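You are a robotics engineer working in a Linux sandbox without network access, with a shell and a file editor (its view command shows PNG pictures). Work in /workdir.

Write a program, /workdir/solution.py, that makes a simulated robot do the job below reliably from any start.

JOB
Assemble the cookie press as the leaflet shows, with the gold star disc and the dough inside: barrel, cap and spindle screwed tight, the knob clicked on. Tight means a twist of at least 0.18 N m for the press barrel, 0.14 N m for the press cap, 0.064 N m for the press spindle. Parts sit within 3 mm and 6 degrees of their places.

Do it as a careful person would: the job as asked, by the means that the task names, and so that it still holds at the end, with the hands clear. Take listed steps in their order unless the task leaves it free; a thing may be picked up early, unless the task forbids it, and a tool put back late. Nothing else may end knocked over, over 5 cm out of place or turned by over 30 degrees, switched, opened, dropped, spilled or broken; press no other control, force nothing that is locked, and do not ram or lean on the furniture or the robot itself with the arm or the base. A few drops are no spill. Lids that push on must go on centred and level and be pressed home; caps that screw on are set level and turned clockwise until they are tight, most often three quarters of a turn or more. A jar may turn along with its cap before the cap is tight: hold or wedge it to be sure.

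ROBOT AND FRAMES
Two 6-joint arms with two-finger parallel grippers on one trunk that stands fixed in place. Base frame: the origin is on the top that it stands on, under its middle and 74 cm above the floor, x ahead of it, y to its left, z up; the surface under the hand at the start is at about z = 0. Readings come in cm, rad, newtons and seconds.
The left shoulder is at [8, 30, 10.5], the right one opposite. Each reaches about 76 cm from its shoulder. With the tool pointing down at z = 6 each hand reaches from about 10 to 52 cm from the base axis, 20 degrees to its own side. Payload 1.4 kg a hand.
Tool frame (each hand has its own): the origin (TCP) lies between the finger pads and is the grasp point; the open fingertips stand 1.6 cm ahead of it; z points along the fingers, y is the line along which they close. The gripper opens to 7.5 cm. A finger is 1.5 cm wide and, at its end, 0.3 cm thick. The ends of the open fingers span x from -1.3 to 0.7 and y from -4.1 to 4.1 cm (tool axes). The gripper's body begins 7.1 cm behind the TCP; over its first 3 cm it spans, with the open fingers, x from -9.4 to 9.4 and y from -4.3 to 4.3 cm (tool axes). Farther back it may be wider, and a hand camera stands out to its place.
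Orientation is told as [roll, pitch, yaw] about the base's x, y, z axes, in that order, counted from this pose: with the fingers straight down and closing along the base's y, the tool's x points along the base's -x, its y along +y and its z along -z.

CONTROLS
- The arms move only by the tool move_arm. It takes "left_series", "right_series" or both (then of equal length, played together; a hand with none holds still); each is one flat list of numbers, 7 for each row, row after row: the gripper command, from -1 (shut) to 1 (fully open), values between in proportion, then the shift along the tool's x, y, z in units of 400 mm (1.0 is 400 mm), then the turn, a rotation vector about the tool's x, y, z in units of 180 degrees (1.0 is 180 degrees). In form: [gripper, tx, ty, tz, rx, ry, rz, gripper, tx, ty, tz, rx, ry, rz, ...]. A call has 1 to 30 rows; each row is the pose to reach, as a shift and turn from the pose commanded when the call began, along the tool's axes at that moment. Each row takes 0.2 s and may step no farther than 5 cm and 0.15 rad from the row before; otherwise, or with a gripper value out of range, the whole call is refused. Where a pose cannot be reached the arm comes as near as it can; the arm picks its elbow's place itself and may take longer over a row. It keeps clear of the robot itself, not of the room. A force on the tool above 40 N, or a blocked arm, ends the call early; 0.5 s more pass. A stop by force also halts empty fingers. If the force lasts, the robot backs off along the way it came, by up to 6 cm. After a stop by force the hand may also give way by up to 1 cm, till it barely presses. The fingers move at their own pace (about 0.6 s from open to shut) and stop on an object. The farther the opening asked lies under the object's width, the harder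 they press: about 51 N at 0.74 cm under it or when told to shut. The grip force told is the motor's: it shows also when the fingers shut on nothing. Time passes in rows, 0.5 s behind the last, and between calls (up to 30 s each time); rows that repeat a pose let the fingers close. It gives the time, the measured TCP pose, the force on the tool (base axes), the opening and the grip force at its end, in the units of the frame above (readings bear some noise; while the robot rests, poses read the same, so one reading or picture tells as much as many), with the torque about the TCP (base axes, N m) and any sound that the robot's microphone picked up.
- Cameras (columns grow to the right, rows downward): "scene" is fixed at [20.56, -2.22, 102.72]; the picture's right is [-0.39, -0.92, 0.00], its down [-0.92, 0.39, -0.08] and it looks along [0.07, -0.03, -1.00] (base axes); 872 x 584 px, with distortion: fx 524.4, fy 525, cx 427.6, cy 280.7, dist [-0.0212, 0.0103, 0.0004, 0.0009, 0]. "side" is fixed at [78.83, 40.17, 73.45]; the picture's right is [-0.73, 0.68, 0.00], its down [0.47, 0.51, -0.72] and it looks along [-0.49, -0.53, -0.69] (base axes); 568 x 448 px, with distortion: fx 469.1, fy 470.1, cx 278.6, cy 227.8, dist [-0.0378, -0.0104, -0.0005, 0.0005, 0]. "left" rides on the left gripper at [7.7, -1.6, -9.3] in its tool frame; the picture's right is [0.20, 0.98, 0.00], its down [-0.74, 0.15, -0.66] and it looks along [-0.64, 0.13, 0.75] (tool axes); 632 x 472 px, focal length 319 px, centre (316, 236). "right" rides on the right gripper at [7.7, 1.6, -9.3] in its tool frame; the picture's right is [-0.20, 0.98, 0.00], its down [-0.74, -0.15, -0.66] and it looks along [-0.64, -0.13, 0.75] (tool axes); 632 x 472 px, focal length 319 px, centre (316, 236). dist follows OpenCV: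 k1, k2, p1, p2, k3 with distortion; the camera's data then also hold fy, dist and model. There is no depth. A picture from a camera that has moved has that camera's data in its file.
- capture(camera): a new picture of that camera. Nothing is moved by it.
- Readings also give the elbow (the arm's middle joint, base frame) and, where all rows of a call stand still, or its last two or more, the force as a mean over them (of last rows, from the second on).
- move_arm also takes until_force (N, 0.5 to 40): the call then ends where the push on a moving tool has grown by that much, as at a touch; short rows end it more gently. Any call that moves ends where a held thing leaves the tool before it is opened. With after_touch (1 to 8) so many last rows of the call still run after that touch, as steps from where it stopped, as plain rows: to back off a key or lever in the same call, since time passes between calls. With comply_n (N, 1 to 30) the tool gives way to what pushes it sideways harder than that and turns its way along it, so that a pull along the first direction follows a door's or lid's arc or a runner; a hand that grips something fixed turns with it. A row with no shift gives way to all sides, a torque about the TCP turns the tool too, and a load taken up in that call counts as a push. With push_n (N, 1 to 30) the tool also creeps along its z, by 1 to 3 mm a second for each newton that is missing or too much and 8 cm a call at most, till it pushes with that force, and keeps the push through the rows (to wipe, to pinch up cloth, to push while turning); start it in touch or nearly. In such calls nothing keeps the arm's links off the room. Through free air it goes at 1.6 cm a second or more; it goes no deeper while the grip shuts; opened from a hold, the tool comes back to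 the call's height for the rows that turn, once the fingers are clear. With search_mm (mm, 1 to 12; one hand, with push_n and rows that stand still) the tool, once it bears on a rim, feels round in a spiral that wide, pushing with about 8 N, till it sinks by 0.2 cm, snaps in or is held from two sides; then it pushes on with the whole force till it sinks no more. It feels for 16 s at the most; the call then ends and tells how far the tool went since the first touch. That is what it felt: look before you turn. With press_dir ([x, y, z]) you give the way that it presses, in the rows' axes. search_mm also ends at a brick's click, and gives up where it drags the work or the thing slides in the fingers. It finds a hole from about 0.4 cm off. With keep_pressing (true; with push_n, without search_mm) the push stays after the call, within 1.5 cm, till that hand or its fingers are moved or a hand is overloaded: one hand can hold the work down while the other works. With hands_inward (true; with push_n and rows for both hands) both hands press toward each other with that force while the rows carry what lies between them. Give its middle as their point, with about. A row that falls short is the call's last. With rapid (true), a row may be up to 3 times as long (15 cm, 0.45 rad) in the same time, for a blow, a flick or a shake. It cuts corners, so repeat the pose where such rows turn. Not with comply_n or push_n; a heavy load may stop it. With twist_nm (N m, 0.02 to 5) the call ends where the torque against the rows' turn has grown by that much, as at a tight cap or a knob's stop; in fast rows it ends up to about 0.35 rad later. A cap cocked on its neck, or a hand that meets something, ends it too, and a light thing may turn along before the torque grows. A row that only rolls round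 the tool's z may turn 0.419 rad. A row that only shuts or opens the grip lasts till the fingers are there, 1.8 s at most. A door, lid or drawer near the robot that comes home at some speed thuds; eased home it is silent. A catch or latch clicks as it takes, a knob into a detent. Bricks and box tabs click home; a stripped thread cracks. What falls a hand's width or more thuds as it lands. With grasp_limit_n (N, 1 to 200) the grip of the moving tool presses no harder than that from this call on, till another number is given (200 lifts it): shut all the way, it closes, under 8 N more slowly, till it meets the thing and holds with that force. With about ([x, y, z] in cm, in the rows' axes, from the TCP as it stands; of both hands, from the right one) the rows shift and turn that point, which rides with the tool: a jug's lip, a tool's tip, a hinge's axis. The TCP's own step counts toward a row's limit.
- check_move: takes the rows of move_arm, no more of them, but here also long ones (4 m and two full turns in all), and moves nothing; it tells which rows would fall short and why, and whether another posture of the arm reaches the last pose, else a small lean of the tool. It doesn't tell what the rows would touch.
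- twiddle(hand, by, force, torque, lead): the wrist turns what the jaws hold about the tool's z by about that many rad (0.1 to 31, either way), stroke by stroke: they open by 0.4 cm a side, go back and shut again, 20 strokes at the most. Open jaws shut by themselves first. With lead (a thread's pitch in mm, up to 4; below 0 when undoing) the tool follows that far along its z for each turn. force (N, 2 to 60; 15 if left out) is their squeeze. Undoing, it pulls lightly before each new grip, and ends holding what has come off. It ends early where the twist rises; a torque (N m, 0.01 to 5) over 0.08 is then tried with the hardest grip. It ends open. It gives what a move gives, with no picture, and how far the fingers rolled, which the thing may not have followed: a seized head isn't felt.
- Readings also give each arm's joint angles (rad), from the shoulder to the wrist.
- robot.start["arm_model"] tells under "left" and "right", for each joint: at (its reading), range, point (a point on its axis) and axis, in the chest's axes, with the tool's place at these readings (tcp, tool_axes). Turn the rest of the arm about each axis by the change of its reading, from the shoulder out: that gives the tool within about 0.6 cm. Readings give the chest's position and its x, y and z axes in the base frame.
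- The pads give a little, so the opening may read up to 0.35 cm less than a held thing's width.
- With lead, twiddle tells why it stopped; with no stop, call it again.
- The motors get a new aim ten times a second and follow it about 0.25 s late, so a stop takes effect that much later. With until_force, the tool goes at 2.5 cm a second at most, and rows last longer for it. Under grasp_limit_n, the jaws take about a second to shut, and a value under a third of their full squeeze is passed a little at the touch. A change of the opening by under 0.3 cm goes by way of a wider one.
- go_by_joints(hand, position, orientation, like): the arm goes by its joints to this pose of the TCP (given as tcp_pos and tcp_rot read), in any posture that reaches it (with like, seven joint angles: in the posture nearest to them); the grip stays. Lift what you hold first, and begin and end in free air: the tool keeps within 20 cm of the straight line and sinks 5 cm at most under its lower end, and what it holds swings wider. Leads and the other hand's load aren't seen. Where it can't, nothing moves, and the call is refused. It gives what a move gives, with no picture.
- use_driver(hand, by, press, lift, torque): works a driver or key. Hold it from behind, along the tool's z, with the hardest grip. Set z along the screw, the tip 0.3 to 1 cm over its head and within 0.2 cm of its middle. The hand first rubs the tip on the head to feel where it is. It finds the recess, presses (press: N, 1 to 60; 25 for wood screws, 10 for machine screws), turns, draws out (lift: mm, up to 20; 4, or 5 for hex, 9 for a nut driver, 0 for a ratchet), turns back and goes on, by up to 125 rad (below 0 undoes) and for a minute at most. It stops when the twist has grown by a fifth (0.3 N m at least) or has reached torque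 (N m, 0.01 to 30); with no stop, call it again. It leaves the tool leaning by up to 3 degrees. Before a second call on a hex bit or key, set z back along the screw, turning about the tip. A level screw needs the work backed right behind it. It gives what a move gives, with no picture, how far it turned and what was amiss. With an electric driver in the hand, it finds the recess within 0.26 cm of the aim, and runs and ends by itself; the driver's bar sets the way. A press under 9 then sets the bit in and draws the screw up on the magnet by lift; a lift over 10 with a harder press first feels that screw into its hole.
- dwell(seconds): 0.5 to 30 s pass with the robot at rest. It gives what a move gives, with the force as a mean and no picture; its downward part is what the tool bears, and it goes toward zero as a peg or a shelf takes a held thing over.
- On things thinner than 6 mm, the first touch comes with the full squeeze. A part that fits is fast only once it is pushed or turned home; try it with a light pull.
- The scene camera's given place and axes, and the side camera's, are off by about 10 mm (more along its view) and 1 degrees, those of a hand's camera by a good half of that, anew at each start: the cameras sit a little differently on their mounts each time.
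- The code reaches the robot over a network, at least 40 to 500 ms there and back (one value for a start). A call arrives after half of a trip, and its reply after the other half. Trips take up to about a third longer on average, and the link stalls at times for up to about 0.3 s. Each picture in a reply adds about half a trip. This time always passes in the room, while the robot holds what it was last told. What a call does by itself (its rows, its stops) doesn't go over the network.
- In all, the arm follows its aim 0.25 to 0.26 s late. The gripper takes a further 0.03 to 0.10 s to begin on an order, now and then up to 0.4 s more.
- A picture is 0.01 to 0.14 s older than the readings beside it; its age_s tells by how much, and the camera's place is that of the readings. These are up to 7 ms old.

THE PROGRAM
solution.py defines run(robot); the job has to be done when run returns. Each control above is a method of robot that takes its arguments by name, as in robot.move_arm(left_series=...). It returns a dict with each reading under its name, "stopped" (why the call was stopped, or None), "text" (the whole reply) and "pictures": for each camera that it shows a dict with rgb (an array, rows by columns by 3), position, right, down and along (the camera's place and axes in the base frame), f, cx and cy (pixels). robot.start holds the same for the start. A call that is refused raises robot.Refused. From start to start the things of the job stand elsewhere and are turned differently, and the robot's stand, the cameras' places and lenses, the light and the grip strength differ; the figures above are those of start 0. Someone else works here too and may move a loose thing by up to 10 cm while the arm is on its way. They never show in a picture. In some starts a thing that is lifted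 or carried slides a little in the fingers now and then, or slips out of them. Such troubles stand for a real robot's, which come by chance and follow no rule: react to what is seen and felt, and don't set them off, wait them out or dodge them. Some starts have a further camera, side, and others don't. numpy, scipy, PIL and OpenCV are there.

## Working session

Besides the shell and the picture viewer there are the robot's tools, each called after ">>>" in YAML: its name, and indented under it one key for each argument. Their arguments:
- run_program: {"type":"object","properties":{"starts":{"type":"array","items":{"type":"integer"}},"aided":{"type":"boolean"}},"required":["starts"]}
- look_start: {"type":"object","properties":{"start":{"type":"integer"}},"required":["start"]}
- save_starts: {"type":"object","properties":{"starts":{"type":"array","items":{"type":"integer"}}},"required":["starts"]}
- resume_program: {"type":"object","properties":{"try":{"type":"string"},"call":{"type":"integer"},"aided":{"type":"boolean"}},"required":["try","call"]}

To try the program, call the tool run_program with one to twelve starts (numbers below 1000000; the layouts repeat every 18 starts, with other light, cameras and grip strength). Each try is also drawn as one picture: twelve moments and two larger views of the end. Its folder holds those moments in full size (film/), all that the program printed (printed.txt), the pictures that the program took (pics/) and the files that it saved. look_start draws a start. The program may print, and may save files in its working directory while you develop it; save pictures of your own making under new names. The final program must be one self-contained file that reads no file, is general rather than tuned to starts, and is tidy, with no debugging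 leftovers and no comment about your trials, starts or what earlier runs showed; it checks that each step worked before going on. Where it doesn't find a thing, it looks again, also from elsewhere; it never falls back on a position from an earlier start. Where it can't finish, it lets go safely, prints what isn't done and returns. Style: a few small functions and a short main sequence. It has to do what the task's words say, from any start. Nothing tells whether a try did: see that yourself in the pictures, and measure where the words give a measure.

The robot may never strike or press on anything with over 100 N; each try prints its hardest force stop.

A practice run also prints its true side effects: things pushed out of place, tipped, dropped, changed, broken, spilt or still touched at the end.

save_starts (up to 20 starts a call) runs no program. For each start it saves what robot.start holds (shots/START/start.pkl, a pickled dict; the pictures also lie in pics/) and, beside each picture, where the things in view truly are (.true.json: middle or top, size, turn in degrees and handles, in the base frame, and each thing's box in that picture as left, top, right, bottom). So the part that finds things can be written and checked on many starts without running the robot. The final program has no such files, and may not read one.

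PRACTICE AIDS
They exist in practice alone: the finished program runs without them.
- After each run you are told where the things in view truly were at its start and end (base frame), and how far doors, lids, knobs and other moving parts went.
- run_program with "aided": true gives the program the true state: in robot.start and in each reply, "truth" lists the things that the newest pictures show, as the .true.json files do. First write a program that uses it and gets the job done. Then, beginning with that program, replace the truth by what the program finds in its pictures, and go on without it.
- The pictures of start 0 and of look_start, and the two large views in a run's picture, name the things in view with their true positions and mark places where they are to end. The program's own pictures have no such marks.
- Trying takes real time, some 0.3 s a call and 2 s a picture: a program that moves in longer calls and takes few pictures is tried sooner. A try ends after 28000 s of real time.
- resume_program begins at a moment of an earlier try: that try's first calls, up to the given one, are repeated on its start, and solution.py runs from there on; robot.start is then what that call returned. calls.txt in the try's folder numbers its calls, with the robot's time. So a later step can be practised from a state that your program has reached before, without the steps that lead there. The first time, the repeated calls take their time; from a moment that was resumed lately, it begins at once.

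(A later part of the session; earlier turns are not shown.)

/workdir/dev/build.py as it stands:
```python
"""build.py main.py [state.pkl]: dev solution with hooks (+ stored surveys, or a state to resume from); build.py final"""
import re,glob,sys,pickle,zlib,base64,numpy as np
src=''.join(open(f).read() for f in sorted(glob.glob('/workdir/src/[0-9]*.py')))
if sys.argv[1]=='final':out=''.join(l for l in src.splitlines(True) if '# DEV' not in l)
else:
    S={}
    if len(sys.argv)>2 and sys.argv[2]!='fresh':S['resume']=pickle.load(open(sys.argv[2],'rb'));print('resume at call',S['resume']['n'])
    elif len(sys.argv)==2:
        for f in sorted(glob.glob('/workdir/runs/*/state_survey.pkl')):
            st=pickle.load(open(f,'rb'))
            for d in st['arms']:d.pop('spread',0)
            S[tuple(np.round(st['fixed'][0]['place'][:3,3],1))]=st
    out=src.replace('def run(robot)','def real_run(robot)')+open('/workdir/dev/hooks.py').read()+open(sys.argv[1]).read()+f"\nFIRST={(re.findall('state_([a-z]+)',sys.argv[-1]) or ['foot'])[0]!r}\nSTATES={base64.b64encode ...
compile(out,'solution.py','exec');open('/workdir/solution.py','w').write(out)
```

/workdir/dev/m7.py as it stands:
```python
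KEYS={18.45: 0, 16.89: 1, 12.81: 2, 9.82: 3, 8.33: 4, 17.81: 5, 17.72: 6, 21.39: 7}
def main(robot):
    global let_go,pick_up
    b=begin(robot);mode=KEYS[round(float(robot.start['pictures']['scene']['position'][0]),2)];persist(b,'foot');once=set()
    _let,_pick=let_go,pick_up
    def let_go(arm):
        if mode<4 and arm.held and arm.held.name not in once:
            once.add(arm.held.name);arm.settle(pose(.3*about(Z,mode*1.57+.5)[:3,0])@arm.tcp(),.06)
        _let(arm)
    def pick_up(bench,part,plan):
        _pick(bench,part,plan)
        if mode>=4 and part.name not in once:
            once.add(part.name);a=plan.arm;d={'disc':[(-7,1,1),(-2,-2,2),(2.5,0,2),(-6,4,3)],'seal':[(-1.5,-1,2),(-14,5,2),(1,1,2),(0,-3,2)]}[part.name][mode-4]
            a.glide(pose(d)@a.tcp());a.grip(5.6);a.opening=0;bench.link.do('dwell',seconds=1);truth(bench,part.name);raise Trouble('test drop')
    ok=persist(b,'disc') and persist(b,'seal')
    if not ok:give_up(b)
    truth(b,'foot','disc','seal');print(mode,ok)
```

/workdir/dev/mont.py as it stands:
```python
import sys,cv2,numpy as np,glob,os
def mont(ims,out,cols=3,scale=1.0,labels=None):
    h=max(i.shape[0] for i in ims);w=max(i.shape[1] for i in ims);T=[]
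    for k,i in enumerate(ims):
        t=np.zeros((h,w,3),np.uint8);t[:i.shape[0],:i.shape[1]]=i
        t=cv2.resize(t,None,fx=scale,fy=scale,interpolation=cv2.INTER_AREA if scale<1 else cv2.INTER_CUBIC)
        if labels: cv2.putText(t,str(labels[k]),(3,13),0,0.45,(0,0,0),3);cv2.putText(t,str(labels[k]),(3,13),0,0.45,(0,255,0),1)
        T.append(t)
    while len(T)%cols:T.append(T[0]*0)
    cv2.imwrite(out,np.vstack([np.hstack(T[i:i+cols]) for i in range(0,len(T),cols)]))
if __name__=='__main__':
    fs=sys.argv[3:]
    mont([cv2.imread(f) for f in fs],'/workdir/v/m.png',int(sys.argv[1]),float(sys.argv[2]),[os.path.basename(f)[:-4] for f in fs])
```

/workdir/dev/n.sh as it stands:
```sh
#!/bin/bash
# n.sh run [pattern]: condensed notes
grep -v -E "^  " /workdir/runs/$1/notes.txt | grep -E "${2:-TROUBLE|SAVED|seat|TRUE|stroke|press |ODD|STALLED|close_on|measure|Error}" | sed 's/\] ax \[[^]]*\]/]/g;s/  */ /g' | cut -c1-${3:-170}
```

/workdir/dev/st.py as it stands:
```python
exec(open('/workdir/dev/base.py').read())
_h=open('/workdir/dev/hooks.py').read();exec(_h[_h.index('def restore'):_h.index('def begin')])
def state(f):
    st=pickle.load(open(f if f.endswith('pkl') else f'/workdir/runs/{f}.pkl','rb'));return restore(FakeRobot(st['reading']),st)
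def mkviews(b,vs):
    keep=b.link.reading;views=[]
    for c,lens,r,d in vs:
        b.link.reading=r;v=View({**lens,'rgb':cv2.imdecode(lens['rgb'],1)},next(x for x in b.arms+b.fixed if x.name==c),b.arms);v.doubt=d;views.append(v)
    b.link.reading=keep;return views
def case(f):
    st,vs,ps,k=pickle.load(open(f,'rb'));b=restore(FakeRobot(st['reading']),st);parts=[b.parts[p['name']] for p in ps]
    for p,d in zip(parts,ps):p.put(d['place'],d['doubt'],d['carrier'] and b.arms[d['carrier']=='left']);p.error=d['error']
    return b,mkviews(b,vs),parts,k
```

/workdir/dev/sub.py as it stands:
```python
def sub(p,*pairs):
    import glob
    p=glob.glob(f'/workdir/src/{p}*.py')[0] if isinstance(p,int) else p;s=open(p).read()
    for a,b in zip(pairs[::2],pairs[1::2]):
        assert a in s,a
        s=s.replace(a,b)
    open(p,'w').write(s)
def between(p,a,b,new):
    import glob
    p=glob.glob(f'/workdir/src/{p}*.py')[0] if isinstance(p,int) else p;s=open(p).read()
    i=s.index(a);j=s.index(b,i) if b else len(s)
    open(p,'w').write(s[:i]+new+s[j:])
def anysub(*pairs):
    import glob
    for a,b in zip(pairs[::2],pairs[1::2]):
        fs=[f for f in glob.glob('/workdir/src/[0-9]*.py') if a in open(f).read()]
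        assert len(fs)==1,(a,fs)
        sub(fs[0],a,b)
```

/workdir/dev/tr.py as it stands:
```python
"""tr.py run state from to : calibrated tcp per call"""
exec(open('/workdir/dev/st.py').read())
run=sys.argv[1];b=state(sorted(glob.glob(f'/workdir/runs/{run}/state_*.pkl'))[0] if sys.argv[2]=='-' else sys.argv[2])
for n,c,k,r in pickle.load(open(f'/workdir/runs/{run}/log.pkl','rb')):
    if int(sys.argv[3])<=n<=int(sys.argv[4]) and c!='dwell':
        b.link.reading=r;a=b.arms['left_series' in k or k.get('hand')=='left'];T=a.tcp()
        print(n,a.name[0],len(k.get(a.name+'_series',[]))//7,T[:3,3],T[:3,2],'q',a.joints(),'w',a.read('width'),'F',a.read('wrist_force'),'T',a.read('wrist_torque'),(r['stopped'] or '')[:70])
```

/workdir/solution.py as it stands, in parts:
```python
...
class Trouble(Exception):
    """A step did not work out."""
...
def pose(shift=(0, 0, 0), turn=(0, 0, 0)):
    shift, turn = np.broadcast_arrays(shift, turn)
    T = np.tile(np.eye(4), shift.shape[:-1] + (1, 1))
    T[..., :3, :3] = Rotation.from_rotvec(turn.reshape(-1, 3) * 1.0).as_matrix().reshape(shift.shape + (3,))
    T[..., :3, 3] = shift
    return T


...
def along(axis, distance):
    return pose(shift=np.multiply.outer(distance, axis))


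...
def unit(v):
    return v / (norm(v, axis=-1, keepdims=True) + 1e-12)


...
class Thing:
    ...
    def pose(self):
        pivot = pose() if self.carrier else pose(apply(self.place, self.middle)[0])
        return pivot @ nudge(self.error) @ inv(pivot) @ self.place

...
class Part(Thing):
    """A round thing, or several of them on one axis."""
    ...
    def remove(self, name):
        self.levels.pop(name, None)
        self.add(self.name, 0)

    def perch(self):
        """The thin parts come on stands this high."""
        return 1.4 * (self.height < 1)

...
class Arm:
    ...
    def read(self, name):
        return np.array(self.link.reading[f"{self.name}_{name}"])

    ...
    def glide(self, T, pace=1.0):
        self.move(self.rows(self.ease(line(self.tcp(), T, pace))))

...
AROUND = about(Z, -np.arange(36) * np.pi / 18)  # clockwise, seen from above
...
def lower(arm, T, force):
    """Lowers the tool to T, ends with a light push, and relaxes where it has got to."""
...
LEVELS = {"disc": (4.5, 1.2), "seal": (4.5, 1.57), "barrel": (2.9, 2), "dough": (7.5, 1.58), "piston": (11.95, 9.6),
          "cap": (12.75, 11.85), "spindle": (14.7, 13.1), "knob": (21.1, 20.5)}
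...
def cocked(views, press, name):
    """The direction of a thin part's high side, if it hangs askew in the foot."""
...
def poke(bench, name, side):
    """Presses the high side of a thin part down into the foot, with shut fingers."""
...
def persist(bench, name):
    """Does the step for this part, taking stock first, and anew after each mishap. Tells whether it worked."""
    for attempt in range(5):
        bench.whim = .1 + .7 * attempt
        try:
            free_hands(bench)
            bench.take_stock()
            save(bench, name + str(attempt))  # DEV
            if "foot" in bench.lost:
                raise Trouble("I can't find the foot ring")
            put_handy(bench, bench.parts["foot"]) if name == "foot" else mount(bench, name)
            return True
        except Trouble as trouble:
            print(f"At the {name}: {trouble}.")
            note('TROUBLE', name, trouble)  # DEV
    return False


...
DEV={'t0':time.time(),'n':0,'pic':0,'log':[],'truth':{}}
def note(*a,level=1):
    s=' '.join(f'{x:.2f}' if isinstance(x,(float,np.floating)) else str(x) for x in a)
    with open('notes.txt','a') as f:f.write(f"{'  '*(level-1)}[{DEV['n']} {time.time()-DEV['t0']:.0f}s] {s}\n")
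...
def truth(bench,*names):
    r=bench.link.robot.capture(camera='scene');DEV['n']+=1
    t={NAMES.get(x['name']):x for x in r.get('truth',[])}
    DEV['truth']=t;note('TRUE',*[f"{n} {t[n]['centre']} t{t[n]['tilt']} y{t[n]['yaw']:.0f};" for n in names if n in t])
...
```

>>> run_program:
  starts: [18,20,21,22,23,24,25,28]
  aided: true

```text
start 18: the program ran to its end; ended at 258 s after 149 calls; force stops 0; side effects: none; picture: runs/037_start18/film.png
truly, at the start (base frame, cm): press foot ring middle [22.1, -13.2, 1.7], turned -160.0 degrees; star disc middle [30.5, 13.2, 2.8], turned -90.0 degrees; sealing ring middle [38.5, 11.7, 2.8], turned -90.0 degrees; dough roll middle [36.0, -18.3, 5.2], turned 89.0 degrees; press piston middle [47.1, -3.3, 2.8], turned -122.0 degrees; press barrel middle [46.6, 6.0, 6.7], turned -138.0 degrees; press cap middle [47.3, -13.4, 2.7], turned -4.0 degrees; press spindle middle [46.3, -25.1, 2.1], turned -44.0 degrees; press knob middle [32.6, -3.3, 2.6], turned 131.0 degrees; slit disc middle [30.5, 21.2, 2.8], turned -90.0 degrees; cookie press board middle [43.0, -1.8, 2.1], turned -90.0 degrees; leaflet middle [71.0, -4.3, 13.3], turned -91.0 degrees
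truly, at the end (base frame, cm): press foot ring middle [19.2, -2.3, 1.7], turned -89.0 degrees; star disc middle [19.2, -2.3, 1.4], turned -133.0 degrees; sealing ring middle [19.3, -2.2, 1.8], turned -140.0 degrees; dough roll middle [36.0, -18.3, 5.2], turned 89.0 degrees; press piston middle [47.1, -3.3, 2.8], turned -122.0 degrees; press barrel middle [46.6, 6.0, 6.7], turned -138.0 degrees; press cap middle [47.3, -13.4, 2.7], turned -4.0 degrees; press spindle middle [46.3, -25.1, 2.2], turned -44.0 degrees; press knob middle [32.6, -3.3, 2.6], turned 131.0 degrees; slit disc middle [30.5, 21.2, 2.8], turned -90.0 degrees; cookie press board middle [43.0, -1.8, 2.1], turned -90.0 degrees
0 True
took 210 cpu 18 MB 351

start 20: the program ran to its end; ended at 235 s after 135 calls; force stops 0; side effects: none; picture: runs/037_start20/film.png
truly, at the start (base frame, cm): press foot ring middle [28.2, -10.0, 2.9], turned 148.0 degrees; star disc middle [30.5, 13.2, 2.8], turned -90.0 degrees; sealing ring middle [38.5, 11.7, 2.8], turned -90.0 degrees; dough roll middle [45.8, 0.0, 5.2], turned 69.0 degrees; press piston middle [38.3, -13.8, 2.8], turned 152.0 degrees; press barrel middle [45.0, 22.2, 6.7], turned 160.0 degrees; press cap middle [23.8, -35.4, 1.5], turned 35.0 degrees; press spindle middle [31.3, -24.6, 2.1], turned -20.0 degrees; press knob middle [20.8, -0.7, 1.4], turned 105.0 degrees; slit disc middle [30.5, 21.2, 2.8], turned -90.0 degrees; cookie press board middle [43.0, -1.8, 2.1], turned -90.0 degrees; leaflet middle [71.0, -2.8, 13.3], turned -90.0 degrees
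truly, at the end (base frame, cm): press foot ring middle [33.0, -2.0, 2.9], turned -74.0 degrees; star disc middle [33.0, -2.1, 2.6], turned -120.0 degrees; sealing ring middle [33.1, -2.0, 3.0], turned -54.0 degrees; dough roll middle [45.8, 0.0, 5.2], turned 69.0 degrees; press piston middle [38.3, -13.8, 2.8], turned 152.0 degrees; press barrel middle [45.0, 22.2, 6.7], turned 160.0 degrees; press cap middle [23.8, -35.4, 1.5], turned 35.0 degrees; press spindle middle [31.3, -24.6, 2.1], turned -20.0 degrees; press knob middle [20.8, -0.7, 1.4], turned 105.0 degrees; slit disc middle [30.5, 21.2, 2.8], turned -90.0 degrees; cookie press board middle [43.0, -1.8, 2.1], turned -90.0 degrees
1 True
took 192 cpu 14 MB 369

start 21: the program ran to its end; ended at 262 s after 152 calls; force stops 0; side effects: none; picture: runs/037_start21/film.png
truly, at the start (base frame, cm): press foot ring middle [21.4, -24.0, 1.7], turned -169.0 degrees; star disc middle [30.5, 13.2, 2.8], turned -90.0 degrees; sealing ring middle [38.5, 11.7, 2.8], turned -90.0 degrees; dough roll middle [33.7, -29.9, 5.2], turned -167.0 degrees; press piston middle [21.8, 8.7, 1.6], turned -39.0 degrees; press barrel middle [18.3, 1.5, 2.4], turned -92.0 degrees; press cap middle [25.2, -35.4, 2.2], turned -146.0 degrees; press spindle middle [33.4, -12.3, 2.1], turned 32.0 degrees; press knob middle [34.6, 2.6, 2.6], turned -36.0 degrees; slit disc middle [30.5, 21.2, 2.8], turned -90.0 degrees; cookie press board middle [43.0, -1.8, 2.1], turned -90.0 degrees; leaflet middle [70.4, -3.6, 13.3], turned -90.0 degrees
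truly, at the end (base frame, cm): press foot ring middle [20.9, -12.1, 1.7], turned -151.0 degrees; star disc middle [21.0, -12.1, 1.4], turned -158.0 degrees; sealing ring middle [21.0, -12.1, 1.8], turned 139.0 degrees; dough roll middle [33.7, -29.9, 5.2], turned -167.0 degrees; press piston middle [21.8, 8.7, 1.6], turned -39.0 degrees; press barrel middle [18.3, 1.5, 2.4], turned -92.0 degrees; press cap middle [25.2, -35.4, 2.2], turned -146.0 degrees; press spindle middle [33.4, -12.3, 2.1], turned 32.0 degrees; press knob middle [34.6, 2.6, 2.6], turned -36.0 degrees; slit disc middle [30.5, 21.2, 2.8], turned -90.0 degrees; cookie press board middle [43.0, -1.8, 2.1], turned -90.0 degrees
2 True
took 220 cpu 21 MB 353

start 22: the program ran to its end; ended at 357 s after 203 calls; force stops 0; side effects: none; picture: runs/037_start22/film.png
truly, at the start (base frame, cm): press foot ring middle [21.2, -11.4, 1.7], turned 34.0 degrees; star disc middle [30.5, 13.2, 2.8], turned -90.0 degrees; sealing ring middle [38.5, 11.7, 2.8], turned -90.0 degrees; dough roll middle [23.9, 4.4, 4.0], turned -156.0 degrees; press piston middle [32.7, -32.7, 2.8], turned 55.0 degrees; press barrel middle [46.3, 19.4, 6.7], turned -158.0 degrees; press cap middle [49.4, -10.5, 2.7], turned -22.0 degrees; press spindle middle [36.9, -5.1, 2.1], turned -13.0 degrees; press knob middle [43.5, -36.5, 2.6], turned 83.0 degrees; slit disc middle [30.5, 21.2, 2.8], turned -90.0 degrees; cookie press board middle [43.0, -1.8, 2.1], turned -90.0 degrees; leaflet middle [70.9, -10.1, 13.3], turned -88.0 degrees
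truly, at the end (base frame, cm): press foot ring middle [21.6, -9.7, 1.7], turned 140.0 degrees; star disc middle [21.7, -9.8, 1.4], turned 95.0 degrees; sealing ring middle [21.6, -9.6, 1.8], turned 28.0 degrees; dough roll middle [23.9, 4.4, 4.0], turned -156.0 degrees; press piston middle [32.7, -32.7, 2.8], turned 55.0 degrees; press barrel middle [46.3, 19.4, 6.7], turned -158.0 degrees; press cap middle [49.4, -10.5, 2.7], turned -22.0 degrees; press spindle middle [36.9, -5.1, 2.2], turned -13.0 degrees; press knob middle [43.5, -36.5, 2.6], turned 84.0 degrees; slit disc middle [30.5, 21.2, 2.8], turned -90.0 degrees; cookie press board middle [43.0, -1.8, 2.1], turned -90.0 degrees
At the disc: test drop.
At the seal: test drop.
4 True
took 276 cpu 24 MB 359

start 23: the program ran to its end; ended at 181 s after 118 calls; force stops 0; side effects: none; picture: runs/037_start23/film.png
truly, at the start (base frame, cm): press foot ring middle [36.3, 3.0, 2.9], turned -107.0 degrees; star disc middle [30.5, 13.2, 2.8], turned -90.0 degrees; sealing ring middle [38.5, 11.7, 2.8], turned -90.0 degrees; dough roll middle [21.1, -16.8, 1.9], turned 89.0 degrees; press piston middle [46.2, -33.2, 2.8], turned 10.0 degrees; press barrel middle [19.7, 0.1, 2.4], turned -91.0 degrees; press cap middle [35.6, -16.0, 2.7], turned -61.0 degrees; press spindle middle [38.5, -32.7, 2.1], turned 180.0 degrees; press knob middle [19.2, -35.6, 1.4], turned -100.0 degrees; slit disc middle [30.5, 21.2, 2.8], turned -90.0 degrees; cookie press board middle [43.0, -1.8, 2.1], turned -90.0 degrees; leaflet middle [71.0, -2.8, 13.3], turned -90.0 degrees
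truly, at the end (base frame, cm): press foot ring middle [36.7, -2.7, 2.9], turned -143.0 degrees; star disc middle [36.8, -2.8, 2.6], turned -112.0 degrees; sealing ring middle [36.7, -2.6, 3.0], turned -49.0 degrees; dough roll middle [21.1, -16.8, 1.9], turned 89.0 degrees; press piston middle [46.2, -33.2, 2.8], turned 9.0 degrees; press barrel middle [19.7, 0.1, 2.4], turned -91.0 degrees; press cap middle [35.6, -16.0, 2.7], turned -61.0 degrees; press spindle middle [38.5, -32.7, 2.1], turned 180.0 degrees; press knob middle [19.2, -35.6, 1.4], turned -100.0 degrees; slit disc middle [30.5, 21.2, 2.8], turned -90.0 degrees; cookie press board middle [43.0, -1.8, 2.1], turned -90.0 degrees
3 True
took 153 cpu 14 MB 364

start 24: the program ran to its end; ended at 387 s after 217 calls; force stops 0; side effects: none; picture: runs/037_start24/film.png
truly, at the start (base frame, cm): press foot ring middle [21.9, -1.2, 1.7], turned 22.0 degrees; star disc middle [30.5, 13.2, 2.8], turned -90.0 degrees; sealing ring middle [38.5, 11.7, 2.8], turned -90.0 degrees; dough roll middle [43.1, -35.7, 5.2], turned -40.0 degrees; press piston middle [42.1, -13.6, 2.8], turned -138.0 degrees; press barrel middle [44.8, 2.8, 6.7], turned -98.0 degrees; press cap middle [27.2, -37.1, 2.3], turned -126.0 degrees; press spindle middle [44.0, 10.1, 2.1], turned -40.0 degrees; press knob middle [25.2, -13.0, 1.5], turned 9.0 degrees; slit disc middle [30.5, 21.2, 2.8], turned -90.0 degrees; cookie press board middle [43.0, -1.8, 2.1], turned -90.0 degrees; leaflet middle [71.0, -2.8, 13.3], turned -90.0 degrees
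truly, at the end (base frame, cm): press foot ring middle [21.2, 1.3, 1.7], turned -41.0 degrees; star disc middle [21.2, 1.2, 1.4], turned -46.0 degrees; sealing ring middle [21.2, 1.2, 1.8], turned -110.0 degrees; dough roll middle [43.1, -35.7, 5.2], turned -41.0 degrees; press piston middle [42.1, -13.6, 2.8], turned -138.0 degrees; press barrel middle [44.8, 2.8, 6.7], turned -98.0 degrees; press cap middle [27.2, -37.1, 2.3], turned -126.0 degrees; press spindle middle [44.0, 10.1, 2.1], turned -40.0 degrees; press knob middle [25.2, -13.0, 1.5], turned 9.0 degrees; slit disc middle [30.5, 21.2, 2.8], turned -90.0 degrees; cookie press board middle [43.0, -1.8, 2.1], turned -90.0 degrees
At the disc: test drop.
At the seal: test drop.
5 True
took 291 cpu 28 MB 360

start 25: the program ran to its end; ended at 370 s after 203 calls; force stops 0; side effects: none; picture: runs/037_start25/film.png
truly, at the start (base frame, cm): press foot ring middle [28.1, -8.2, 2.9], turned 84.0 degrees; star disc middle [30.5, 13.2, 2.8], turned -90.0 degrees; sealing ring middle [38.5, 11.7, 2.8], turned -90.0 degrees; dough roll middle [44.8, 6.8, 5.2], turned -23.0 degrees; press piston middle [34.0, 2.8, 2.8], turned -43.0 degrees; press barrel middle [45.9, 21.6, 6.7], turned 2.0 degrees; press cap middle [23.7, -30.8, 1.5], turned -123.0 degrees; press spindle middle [49.2, -19.2, 2.1], turned 164.0 degrees; press knob middle [42.0, -3.4, 2.6], turned -160.0 degrees; slit disc middle [30.5, 21.2, 2.8], turned -90.0 degrees; cookie press board middle [43.0, -1.8, 2.1], turned -90.0 degrees; leaflet middle [71.3, -4.9, 13.3], turned -91.0 degrees
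truly, at the end (base frame, cm): press foot ring middle [21.2, -5.0, 1.7], turned 93.0 degrees; star disc middle [21.1, -4.9, 1.4], turned -111.0 degrees; sealing ring middle [21.2, -5.0, 1.8], turned -119.0 degrees; dough roll middle [44.8, 6.8, 5.2], turned -23.0 degrees; press piston middle [34.0, 2.8, 2.8], turned -43.0 degrees; press barrel middle [45.9, 21.6, 6.7], turned 2.0 degrees; press cap middle [23.7, -30.8, 1.5], turned -123.0 degrees; press spindle middle [49.2, -19.2, 2.1], turned 164.0 degrees; press knob middle [42.0, -3.4, 2.6], turned -160.0 degrees; slit disc middle [30.5, 21.2, 2.8], turned -90.0 degrees
At the disc: test drop.
At the seal: test drop.
6 True
took 270 cpu 25 MB 357

start 28: the program ran to its end; ended at 364 s after 216 calls; force stops 0; side effects: none; picture: runs/037_start28/film.png
truly, at the start (base frame, cm): press foot ring middle [29.8, 3.4, 2.9], turned 121.0 degrees; star disc middle [30.5, 13.2, 2.8], turned -90.0 degrees; sealing ring middle [38.5, 11.7, 2.8], turned -90.0 degrees; dough roll middle [46.5, -21.7, 5.2], turned 76.0 degrees; press piston middle [36.0, -39.0, 2.3], turned -130.0 degrees; press barrel middle [37.6, 27.4, 6.7], turned 153.0 degrees; press cap middle [39.9, -27.1, 2.7], turned -88.0 degrees; press spindle middle [23.8, -30.2, 4.3], turned 121.0 degrees; press knob middle [47.9, 4.0, 2.6], turned -13.0 degrees; slit disc middle [30.5, 21.2, 2.8], turned -90.0 degrees; cookie press board middle [43.0, -1.8, 2.1], turned -90.0 degrees; leaflet middle [71.0, -2.8, 13.3], turned -90.0 degrees
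truly, at the end (base frame, cm): press foot ring middle [21.4, -3.4, 1.7], turned 81.0 degrees; star disc middle [21.3, -3.4, 1.4], turned -79.0 degrees; sealing ring middle [21.4, -3.4, 1.8], turned 101.0 degrees; dough roll middle [46.6, -21.7, 5.2], turned 76.0 degrees; press piston middle [36.0, -39.0, 2.3], turned -130.0 degrees; press barrel middle [37.8, 27.4, 6.7], turned 153.0 degrees; press cap middle [40.0, -27.1, 2.7], turned -88.0 degrees; press spindle middle [23.8, -30.2, 4.3], turned 121.0 degrees; press knob middle [48.1, 4.0, 2.6], turned -13.0 degrees; slit disc middle [30.7, 21.2, 2.8], turned -90.0 degrees
At the disc: test drop.
At the seal: test drop.
At the seal: the fingers missed the seal.
At the seal: the left arm was stopped: out of reach.
7 True
took 288 cpu 29 MB 342
```

```bash
cd /workdir; dev/n.sh 037_start28 "seal|ODD|width" 200 | tail -28 | head -19; sed -i 's/pose(.3\*about/pose((.5+.07*mode)*about/' dev/m7.py; python3 dev/build.py dev/m7.py
```

```text
[124 159s] close_on seal left 1.26 lean -0.00 h 0.20 [39.31 11.34 2.87]
[128 163s] refit 1.20 seal [-0.16 -0. 0. ]
[132 170s] width 4.78 miss [ 0.03 -0.01 -0.01] bias [-2.32 -4.08 -0.08 -1.34 -1.58 1.07]
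[135 173s] refit 0.74 seal [-0.11 0.03 0.01]
[139 177s] TRUE seal [38.5, 8.5, 1.4] t0 y-92;
[139 177s] TROUBLE seal test drop
[161 202s] seek seal 1.37 [39.35 8.1 1.45] [-0. -0. 1.]
[162 203s] SAVED seal1
[162 204s] plan seal goal 0 of 13 2.73
[162 204s] close_on seal left 2.73 lean -0.00 h 0.30 [39.35 8.1 1.45]
[166 208s] refit 1.24 seal [-0.14 0.01 -0.01]
[170 221s] width 0.8 miss [-0.02 2.3 0.04] bias [-1.42 -1.62 -1.78 -0.04 -1.82 0.54]
[170 221s] TROUBLE seal the fingers missed the seal
[172 224s] ODD {'left hand out of reach, approached as far as the arm can': "row 1 (row 1: the arm can't take that pose from this posture; short by 0.0 cm and 0.087 rad)"}
[172 224s] TROUBLE seal the left arm was stopped: out of reach
[180 234s] SAVED seal3
[180 235s] plan seal goal 0 of 13 4.28
[180 235s] close_on seal left 4.28 lean -0.00 h 0.30 [39.21 8.12 1.44]
[184 240s] refit 1.43 seal [-2.88 -2.22 -0.01]
```

>>> run_program:
  starts: [18,20,21,23]
  aided: true

```text
start 18: the program ran to its end; ended at 223 s after 135 calls; force stops 0; side effects: none; picture: runs/038_start18/film.png
truly, at the start (base frame, cm): press foot ring middle [22.1, -13.2, 1.7], turned -160.0 degrees; star disc middle [30.5, 13.2, 2.8], turned -90.0 degrees; sealing ring middle [38.5, 11.7, 2.8], turned -90.0 degrees; dough roll middle [36.0, -18.3, 5.2], turned 89.0 degrees; press piston middle [47.1, -3.3, 2.8], turned -122.0 degrees; press barrel middle [46.6, 6.0, 6.7], turned -138.0 degrees; press cap middle [47.3, -13.4, 2.7], turned -4.0 degrees; press spindle middle [46.3, -25.1, 2.1], turned -44.0 degrees; press knob middle [32.6, -3.3, 2.6], turned 131.0 degrees; slit disc middle [30.5, 21.2, 2.8], turned -90.0 degrees; cookie press board middle [43.0, -1.8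, 2.1], turned -90.0 degrees; leaflet middle [71.0, -4.3, 13.3], turned -91.0 degrees
truly, at the end (base frame, cm): press foot ring middle [19.6, -2.1, 1.7], turned -36.0 degrees; star disc middle [19.7, -2.0, 1.4], turned -92.0 degrees; sealing ring middle [19.7, -1.9, 1.8], turned -148.0 degrees; dough roll middle [36.0, -18.3, 5.2], turned 89.0 degrees; press piston middle [47.1, -3.3, 2.8], turned -122.0 degrees; press barrel middle [46.6, 6.0, 6.7], turned -138.0 degrees; press cap middle [47.3, -13.4, 2.7], turned -4.0 degrees; press spindle middle [46.3, -25.1, 2.1], turned -44.0 degrees; press knob middle [32.6, -3.3, 2.6], turned 131.0 degrees; slit disc middle [30.5, 21.2, 2.8], turned -90.0 degrees; cookie press board middle [43.0, -1.8, 2.1], turned -90.0 degrees
0 True
took 174 cpu 17 MB 351

start 20: the program ran to its end; ended at 294 s after 167 calls; force stops 0; side effects: none; picture: runs/038_start20/film.png
truly, at the start (base frame, cm): press foot ring middle [28.2, -10.0, 2.9], turned 148.0 degrees; star disc middle [30.5, 13.2, 2.8], turned -90.0 degrees; sealing ring middle [38.5, 11.7, 2.8], turned -90.0 degrees; dough roll middle [45.8, 0.0, 5.2], turned 69.0 degrees; press piston middle [38.3, -13.8, 2.8], turned 152.0 degrees; press barrel middle [45.0, 22.2, 6.7], turned 160.0 degrees; press cap middle [23.8, -35.4, 1.5], turned 35.0 degrees; press spindle middle [31.3, -24.6, 2.1], turned -20.0 degrees; press knob middle [20.8, -0.7, 1.4], turned 105.0 degrees; slit disc middle [30.5, 21.2, 2.8], turned -90.0 degrees; cookie press board middle [43.0, -1.8, 2.1], turned -90.0 degrees; leaflet middle [71.0, -2.8, 13.3], turned -90.0 degrees
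truly, at the end (base frame, cm): press foot ring middle [33.4, -1.4, 2.9], turned 154.0 degrees; star disc middle [33.0, -1.4, 3.5], turned -88.0 degrees; sealing ring middle [33.3, -1.4, 3.7], turned -102.0 degrees; dough roll middle [45.8, 0.0, 5.2], turned 69.0 degrees; press piston middle [38.3, -13.8, 2.8], turned 152.0 degrees; press barrel middle [45.0, 22.2, 6.7], turned 160.0 degrees; press cap middle [23.8, -35.4, 1.5], turned 35.0 degrees; press spindle middle [31.3, -24.6, 2.1], turned -20.0 degrees; press knob middle [20.8, -0.7, 1.4], turned 105.0 degrees; slit disc middle [30.5, 21.2, 2.8], turned -90.0 degrees; cookie press board middle [43.0, -1.8, 2.1], turned -90.0 degrees
At the foot: the foot is not where I saw it.
1 True
took 210 cpu 19 MB 334

start 21: the program ran to its end; ended at 264 s after 157 calls; force stops 0; side effects: none; picture: runs/038_start21/film.png
truly, at the start (base frame, cm): press foot ring middle [21.4, -24.0, 1.7], turned -169.0 degrees; star disc middle [30.5, 13.2, 2.8], turned -90.0 degrees; sealing ring middle [38.5, 11.7, 2.8], turned -90.0 degrees; dough roll middle [33.7, -29.9, 5.2], turned -167.0 degrees; press piston middle [21.8, 8.7, 1.6], turned -39.0 degrees; press barrel middle [18.3, 1.5, 2.4], turned -92.0 degrees; press cap middle [25.2, -35.4, 2.2], turned -146.0 degrees; press spindle middle [33.4, -12.3, 2.1], turned 32.0 degrees; press knob middle [34.6, 2.6, 2.6], turned -36.0 degrees; slit disc middle [30.5, 21.2, 2.8], turned -90.0 degrees; cookie press board middle [43.0, -1.8, 2.1], turned -90.0 degrees; leaflet middle [70.4, -3.6, 13.3], turned -90.0 degrees
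truly, at the end (base frame, cm): press foot ring middle [20.8, -12.2, 1.7], turned 46.0 degrees; star disc middle [20.7, -12.3, 1.4], turned 135.0 degrees; sealing ring middle [20.9, -12.3, 1.8], turned -144.0 degrees; dough roll middle [33.7, -29.9, 5.2], turned -167.0 degrees; press piston middle [21.8, 8.7, 1.6], turned -39.0 degrees; press barrel middle [18.3, 1.5, 2.4], turned -92.0 degrees; press cap middle [25.2, -35.4, 2.2], turned -146.0 degrees; press spindle middle [33.4, -12.3, 2.1], turned 32.0 degrees; press knob middle [34.6, 2.6, 2.6], turned -36.0 degrees; slit disc middle [30.5, 21.2, 2.8], turned -90.0 degrees
At the foot: the foot is not where I saw it.
2 True
took 197 cpu 26 MB 333

start 23: the program ran to its end; ended at 545 s after 253 calls; force stops 0; side effects: none; picture: runs/038_start23/film.png
truly, at the start (base frame, cm): press foot ring middle [36.3, 3.0, 2.9], turned -107.0 degrees; star disc middle [30.5, 13.2, 2.8], turned -90.0 degrees; sealing ring middle [38.5, 11.7, 2.8], turned -90.0 degrees; dough roll middle [21.1, -16.8, 1.9], turned 89.0 degrees; press piston middle [46.2, -33.2, 2.8], turned 10.0 degrees; press barrel middle [19.7, 0.1, 2.4], turned -91.0 degrees; press cap middle [35.6, -16.0, 2.7], turned -61.0 degrees; press spindle middle [38.5, -32.7, 2.1], turned 180.0 degrees; press knob middle [19.2, -35.6, 1.4], turned -100.0 degrees; slit disc middle [30.5, 21.2, 2.8], turned -90.0 degrees; cookie press board middle [43.0, -1.8, 2.1], turned -90.0 degrees; leaflet middle [71.0, -2.8, 13.3], turned -90.0 degrees
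truly, at the end (base frame, cm): press foot ring middle [37.3, -4.0, 2.9], turned -119.0 degrees; star disc middle [37.6, -4.4, 3.5], turned -129.0 degrees; sealing ring middle [38.5, 11.7, 2.8], turned -90.0 degrees; dough roll middle [21.1, -16.8, 1.9], turned 89.0 degrees; press piston middle [46.2, -33.2, 2.8], turned 10.0 degrees; press barrel middle [19.7, 0.1, 2.4], turned -91.0 degrees; press cap middle [35.6, -16.0, 2.7], turned -61.0 degrees; press spindle middle [38.6, -32.7, 2.1], turned 180.0 degrees; press knob middle [19.2, -35.6, 1.4], turned -100.0 degrees; slit disc middle [30.5, 21.2, 2.8], turned -90.0 degrees; cookie press board middle [43.0, -1.8, 2.1], turned -90.0 degrees
At the disc: the disc hung askew.
At the disc: the disc is not where I saw it.
At the disc: the disc hung askew.
At the disc: the disc hung askew.
At the disc: the disc hung askew.
3 False
took 379 cpu 96 MB 351
```

```bash
cd /workdir; for s in 20 23; do dev/n.sh 038_start$s "cocked|seat|TROUBLE|seek" 120; done; dev/n.sh 038_start23 TRUE | tail -1; n=$(grep -m1 cocked runs/038_start23/notes.txt | sed 's/\[\([0-9]*\) .*/\1/'); python3 dev/tr.py 038_start23 - $n $((n+7)) | cut -c1-150; python3 dev/tr.py 037_start28 - 167 172 | cut -c1-150; cd runs; python3 ../dev/mont.py 2 .7 $(ls 038_start20/fit*foot* | tail -2) $(ls 038_start23/fit*foot* | tail -4)
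```

```text
[17 16s] TROUBLE foot the foot is not where I saw it
[39 41s] seek foot 1.11 [34.76 -4.6 2.94] [-0. 0. 1.]
[115 139s] cocked 8.00
[115 139s] seat disc [0.11 1.13 0.01] [ 0. -0.11 0.43]
[165 208s] cocked 15.00
[165 208s] seat seal [0.09 1.58 0.01] [0.06 0.13 0.79]
[92 108s] cocked 54.00
[100 124s] TROUBLE disc the disc hung askew
[121 150s] seek disc 0.23 [29.73 31.57 1.37] [-0. -0. 1.]
[135 166s] seek disc 0.23 [29.61 30.65 1.38] [-0. -0. 1.]
[135 169s] seek disc 0.20 [33.42 -9.99 1.38] [-0. 0. 1.]
[135 174s] seek disc 0.34 [57.85 5.36 1.31] [ 0.56 -0.01 0.83]
[135 178s] seek disc 0.23 [56.45 31.75 1.29] [0.12 0.18 0.98]
[135 181s] seek disc 0.22 [56.44 31.6 1.37] [-0. 0. 1.]
[135 186s] seek disc 0.33 [57.62 20.56 1.59] [ 0.5 -0.03 0.86]
[135 189s] seek disc 0.66 [10.58 43.89 2.02] [-0.05 0.28 0.96]
[140 204s] TROUBLE disc the disc is not where I saw it
[161 228s] seek disc 0.23 [30.4 14.17 2.63] [ 0.32 -0. 0.95]
[175 243s] seek disc 0.22 [29.65 29.93 1.38] [-0. -0. 1.]
[175 248s] seek disc 0.20 [ 33.5 -10.08 1.38] [-0. 0. 1.]
[175 253s] seek disc 0.32 [ 57.64 -17.89 1.78] [0.39 0. 0.92]
[175 257s] seek disc 0.23 [56.54 31.98 1.24] [0.1 0.21 0.97]
[175 260s] seek disc 0.21 [56.96 31.96 0.94] [0.08 0.14 0.99]
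[175 264s] seek disc 0.36 [57.53 13.09 1.52] [ 0.5 -0.07 0.86]
[175 266s] seek disc 0.41 [17.08 43.79 2.13] [0.04 0.22 0.97]
[175 269s] seek disc 0.24 [29.64 32.28 0.89] [-0.15 -0.09 0.98]
[175 273s] seek disc 0.34 [57.76 5.46 1.37] [ 0.57 -0.02 0.82]
[175 277s] seek disc 0.21 [56.46 31.82 1.37] [-0. 0. 1.]
[187 299s] cocked 98.00
[196 314s] TROUBLE disc the disc hung askew
[215 334s] cocked 108.00
[221 345s] TROUBLE disc the disc hung askew
[240 363s] cocked 79.00
[247 374s] TROUBLE disc the disc hung askew
[253 379s] TRUE foot [37.3, -4.0, 2.9] t0 y-119; disc [37.6, -4.4, 3.5] t38 y-129; seal [38.5, 11.7, 2.8] t0 y-90;
93 r 1 [ 21.4  -30.23  27.56] [ 0.73 -0.01 -0.68] q [-0.01 -0.81 -0.01 -0.03  0.01  0.01] w 0.0 F [-0.6  0.7 -0.7] T [-0.01 -0.06  0.06] 
94 r 20 [36.94 -4.1   7.79] [ 0.02  0.01 -1.  ] q [ 0.79  0.6  -0.58 -0.07  0.01  0.72] w 0.0 F [-3.4 -1.2 -0.6] T [ 0.02  0.04 -0.01] 
95 r 15 [36.76 -3.95  7.23] [ 0. -0. -1.] q [ 0.8   0.62 -0.59 -0.07  0.01  0.72] w 0.0 F [-2.1 -2.5 -1.5] T [ 0.08 -0.02  0.04] 
96 r 15 [36.9  -3.87  7.32] [ 0.  0. -1.] q [ 0.8   0.62 -0.6  -0.06  0.02  0.73] w 0.0 F [0.  1.  0.7] T [-0.04  0.02  0.  ] 
97 r 15 [36.94 -3.94  7.22] [ 0. -0. -1.] q [ 0.79  0.62 -0.59 -0.06  0.02  0.73] w 0.0 F [-1.  -0.9 -0.5] T [ 0.01 -0.05  0.02] 
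98 r 20 [36.83 -3.62  4.81] [-0.    0.01 -1.  ] q [ 0.8   0.63 -0.52 -0.16  0.02  0.73] w 0.0 F [0.1 1.1 4.2] T [0.05 0.03 0.02] 
99 r 2 [36.9  -3.59  5.01] [-0.    0.01 -1.  ] q [ 0.8   0.63 -0.52 -0.15  0.03  0.73] w 0.0 F [0.4 0.8 0.8] T [-0.02  0.    0.01] 
167 l 3 [39.29  8.11  6.66] [ 0.01 -0.   -1.  ] q [-0.46  0.49 -0.35 -0.1  -0.01  1.63] w 6.69 F [-1.8  2.5 -0.3] T [ 0.   -0.03 -0.01] 
168 l 19 [39.18  8.08  3.14] [ 0.  0. -1.] q [-0.47  0.52 -0.25 -0.22 -0.01  1.64] w 6.69 F [1.4 0.1 0.2] T [ 0.07  0.   -0.01] 
169 l 7 [39.25  8.05  2.97] [ 0.01  0.   -1.  ] q [-0.47  0.52 -0.25 -0.23 -0.    1.64] w 6.69 F [0.3 0.2 1.4] T [ 0.01  0.07 -0.02] 
170 l 1 [37.07  8.97  3.03] [-0.08  0.03 -1.  ] q [-0.47  0.52 -0.24 -0.14 -0.01  1.63] w 0.8 F [-1.2  1.5  3.8] T [0.05 0.04 0.07] 
172 l 1 [36.87  9.05  3.08] [-0.09  0.04 -1.  ] q [-0.47  0.52 -0.25 -0.13 -0.01  1.63] w 1.89 F [0.1 0.7 0.4] T [-0.01  0.04  0.01] 
```

View /workdir/v/m.png

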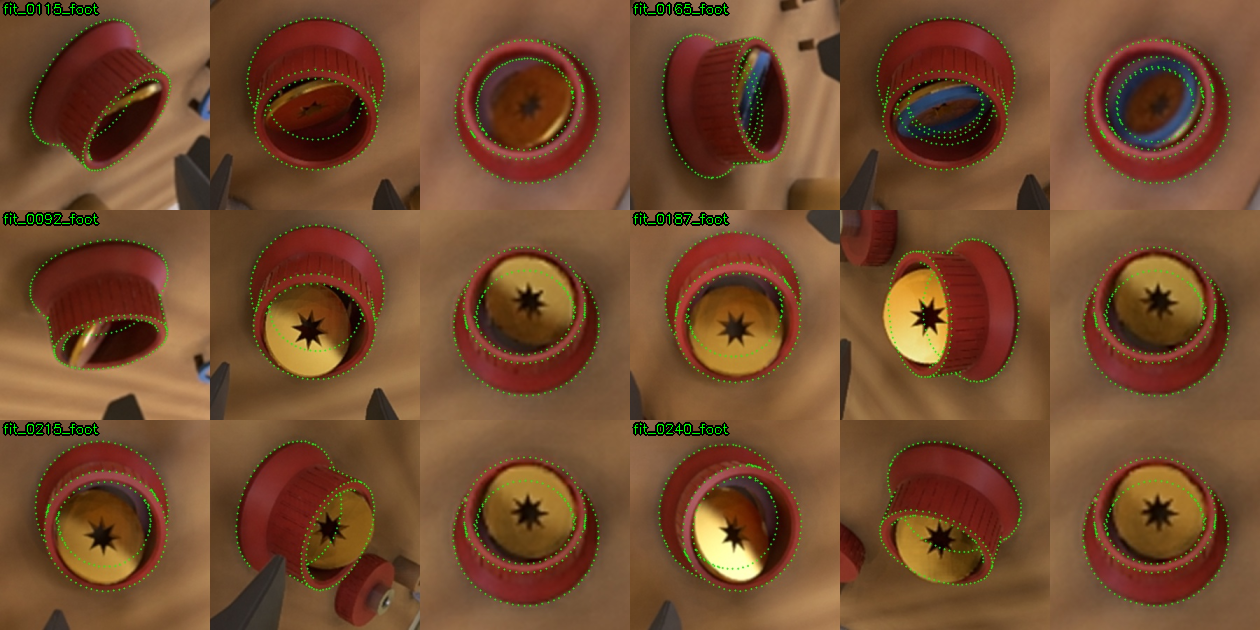

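```bash
cd /workdir; cat > /tmp/e.py <<'E'
exec(open('/workdir/dev/sub.py').read())
between(7,'def cocked','def poke','''def high_side(views, press, name):
    """The direction in which a thin part that hangs askew in the foot sticks up."""
    poses = press.pose() @ AROUND[::2] @ pose([-.4, 0, 2.2], .55 * Y)
    paint = [sum(view.paint(Part(name, T), [press]) for view in views) for T in poses]
    merit = [sum(view.merit(Part(name, T), [press], blur=2) for view in views) for T in poses]  # DEV
    note('cocked', -poses[np.argmax(paint), :2, 0], -poses[np.argmax(merit), :2, 0], max(merit))  # DEV
    return -unit(poses[np.argmax(paint), :3, 0] * [1, 1, 0])


''')
anysub('''    if part.perch() and (side := cocked(views, press, name)) is not None:
        poke(bench, name, side)
        bench.lost.remove(name)
        raise Trouble(f"the {name} hung askew")
''','','''for view in views) < .33:
''','''for view in views) < {"disc": .85, "seal": .6}.get(name, .3):
        if part.perch():
            poke(bench, name, high_side(views, press, name))
''','''        lower(arm, along(Z, LEVELS[name][1] - press.height - .3) @ T, 4)
        arm.glide(T)
''','''        for force in 6, 12, 18:
            lower(arm, along(Z, LEVELS[name][1] - press.height - .3) @ T, force)
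            arm.glide(T)
            truth(bench, 'foot', name)  # DEV
''','pose(1.2 * side)','pose(1.4 * side)')
E
python3 /tmp/e.py; python3 dev/build.py dev/m7.py; sed -i 's/for attempt in range(5)/for attempt in range(2)/' solution.py
```

```text
(no output)
```

>>> run_program:
  starts: [20,23]
  aided: true

```text
start 20: the program ran to its end; ended at 386 s after 193 calls; force stops 1, the hardest at 40 N; side effects: none; picture: runs/039_start20/film.png
truly, at the start (base frame, cm): press foot ring middle [28.2, -10.0, 2.9], turned 148.0 degrees; star disc middle [30.5, 13.2, 2.8], turned -90.0 degrees; sealing ring middle [38.5, 11.7, 2.8], turned -90.0 degrees; dough roll middle [45.8, 0.0, 5.2], turned 69.0 degrees; press piston middle [38.3, -13.8, 2.8], turned 152.0 degrees; press barrel middle [45.0, 22.2, 6.7], turned 160.0 degrees; press cap middle [23.8, -35.4, 1.5], turned 35.0 degrees; press spindle middle [31.3, -24.6, 2.1], turned -20.0 degrees; press knob middle [20.8, -0.7, 1.4], turned 105.0 degrees; slit disc middle [30.5, 21.2, 2.8], turned -90.0 degrees; cookie press board middle [43.0, -1.8, 2.1], turned -90.0 degrees; leaflet middle [71.0, -2.8, 13.3], turned -90.0 degrees
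truly, at the end (base frame, cm): press foot ring middle [33.1, -2.1, 2.9], turned 128.0 degrees; star disc middle [33.0, -2.2, 2.6], turned -49.0 degrees; sealing ring middle [33.0, -2.1, 3.0], turned -39.0 degrees; dough roll middle [45.8, 0.0, 5.2], turned 69.0 degrees; press piston middle [38.3, -13.8, 2.8], turned 152.0 degrees; press barrel middle [45.0, 22.2, 6.7], turned 160.0 degrees; press cap middle [23.8, -35.4, 1.5], turned 35.0 degrees; press spindle middle [31.3, -24.6, 2.1], turned -20.0 degrees; press knob middle [20.8, -0.7, 1.4], turned 105.0 degrees; slit disc middle [30.5, 21.2, 2.8], turned -90.0 degrees; cookie press board middle [43.0, -1.8, 2.1], turned -90.0 degrees
At the disc: the right arm was stopped: stopped in row 11 (right hand): the force on the tool passed its limit at 40 N (the readings are from after the stop); the commanded pose is now the measured one.
1 True
took 537 cpu 49 MB 363

start 23: the program ran to its end; ended at 275 s after 148 calls; force stops 0; side effects: none; picture: runs/039_start23/film.png
truly, at the start (base frame, cm): press foot ring middle [36.3, 3.0, 2.9], turned -107.0 degrees; star disc middle [30.5, 13.2, 2.8], turned -90.0 degrees; sealing ring middle [38.5, 11.7, 2.8], turned -90.0 degrees; dough roll middle [21.1, -16.8, 1.9], turned 89.0 degrees; press piston middle [46.2, -33.2, 2.8], turned 10.0 degrees; press barrel middle [19.7, 0.1, 2.4], turned -91.0 degrees; press cap middle [35.6, -16.0, 2.7], turned -61.0 degrees; press spindle middle [38.5, -32.7, 2.1], turned 180.0 degrees; press knob middle [19.2, -35.6, 1.4], turned -100.0 degrees; slit disc middle [30.5, 21.2, 2.8], turned -90.0 degrees; cookie press board middle [43.0, -1.8, 2.1], turned -90.0 degrees; leaflet middle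 [71.0, -2.8, 13.3], turned -90.0 degrees
truly, at the end (base frame, cm): press foot ring middle [36.6, -2.7, 2.9], turned -123.0 degrees; star disc middle [36.5, -2.4, 3.4], turned 171.0 degrees; sealing ring middle [38.5, 11.7, 2.8], turned -90.0 degrees; dough roll middle [21.1, -16.8, 1.9], turned 89.0 degrees; press piston middle [46.2, -33.2, 2.8], turned 9.0 degrees; press barrel middle [19.7, 0.1, 2.4], turned -91.0 degrees; press cap middle [35.6, -16.0, 2.7], turned -61.0 degrees; press spindle middle [38.5, -32.7, 2.1], turned 180.0 degrees; press knob middle [19.2, -35.6, 1.4], turned -100.0 degrees; slit disc middle [30.5, 21.2, 2.8], turned -90.0 degrees; cookie press board middle [43.0, -1.8, 2.1], turned -90.0 degrees
At the disc: I don't see the disc in the press.
At the disc: the disc is not where I saw it.
3 False
took 362 cpu 34 MB 324
```

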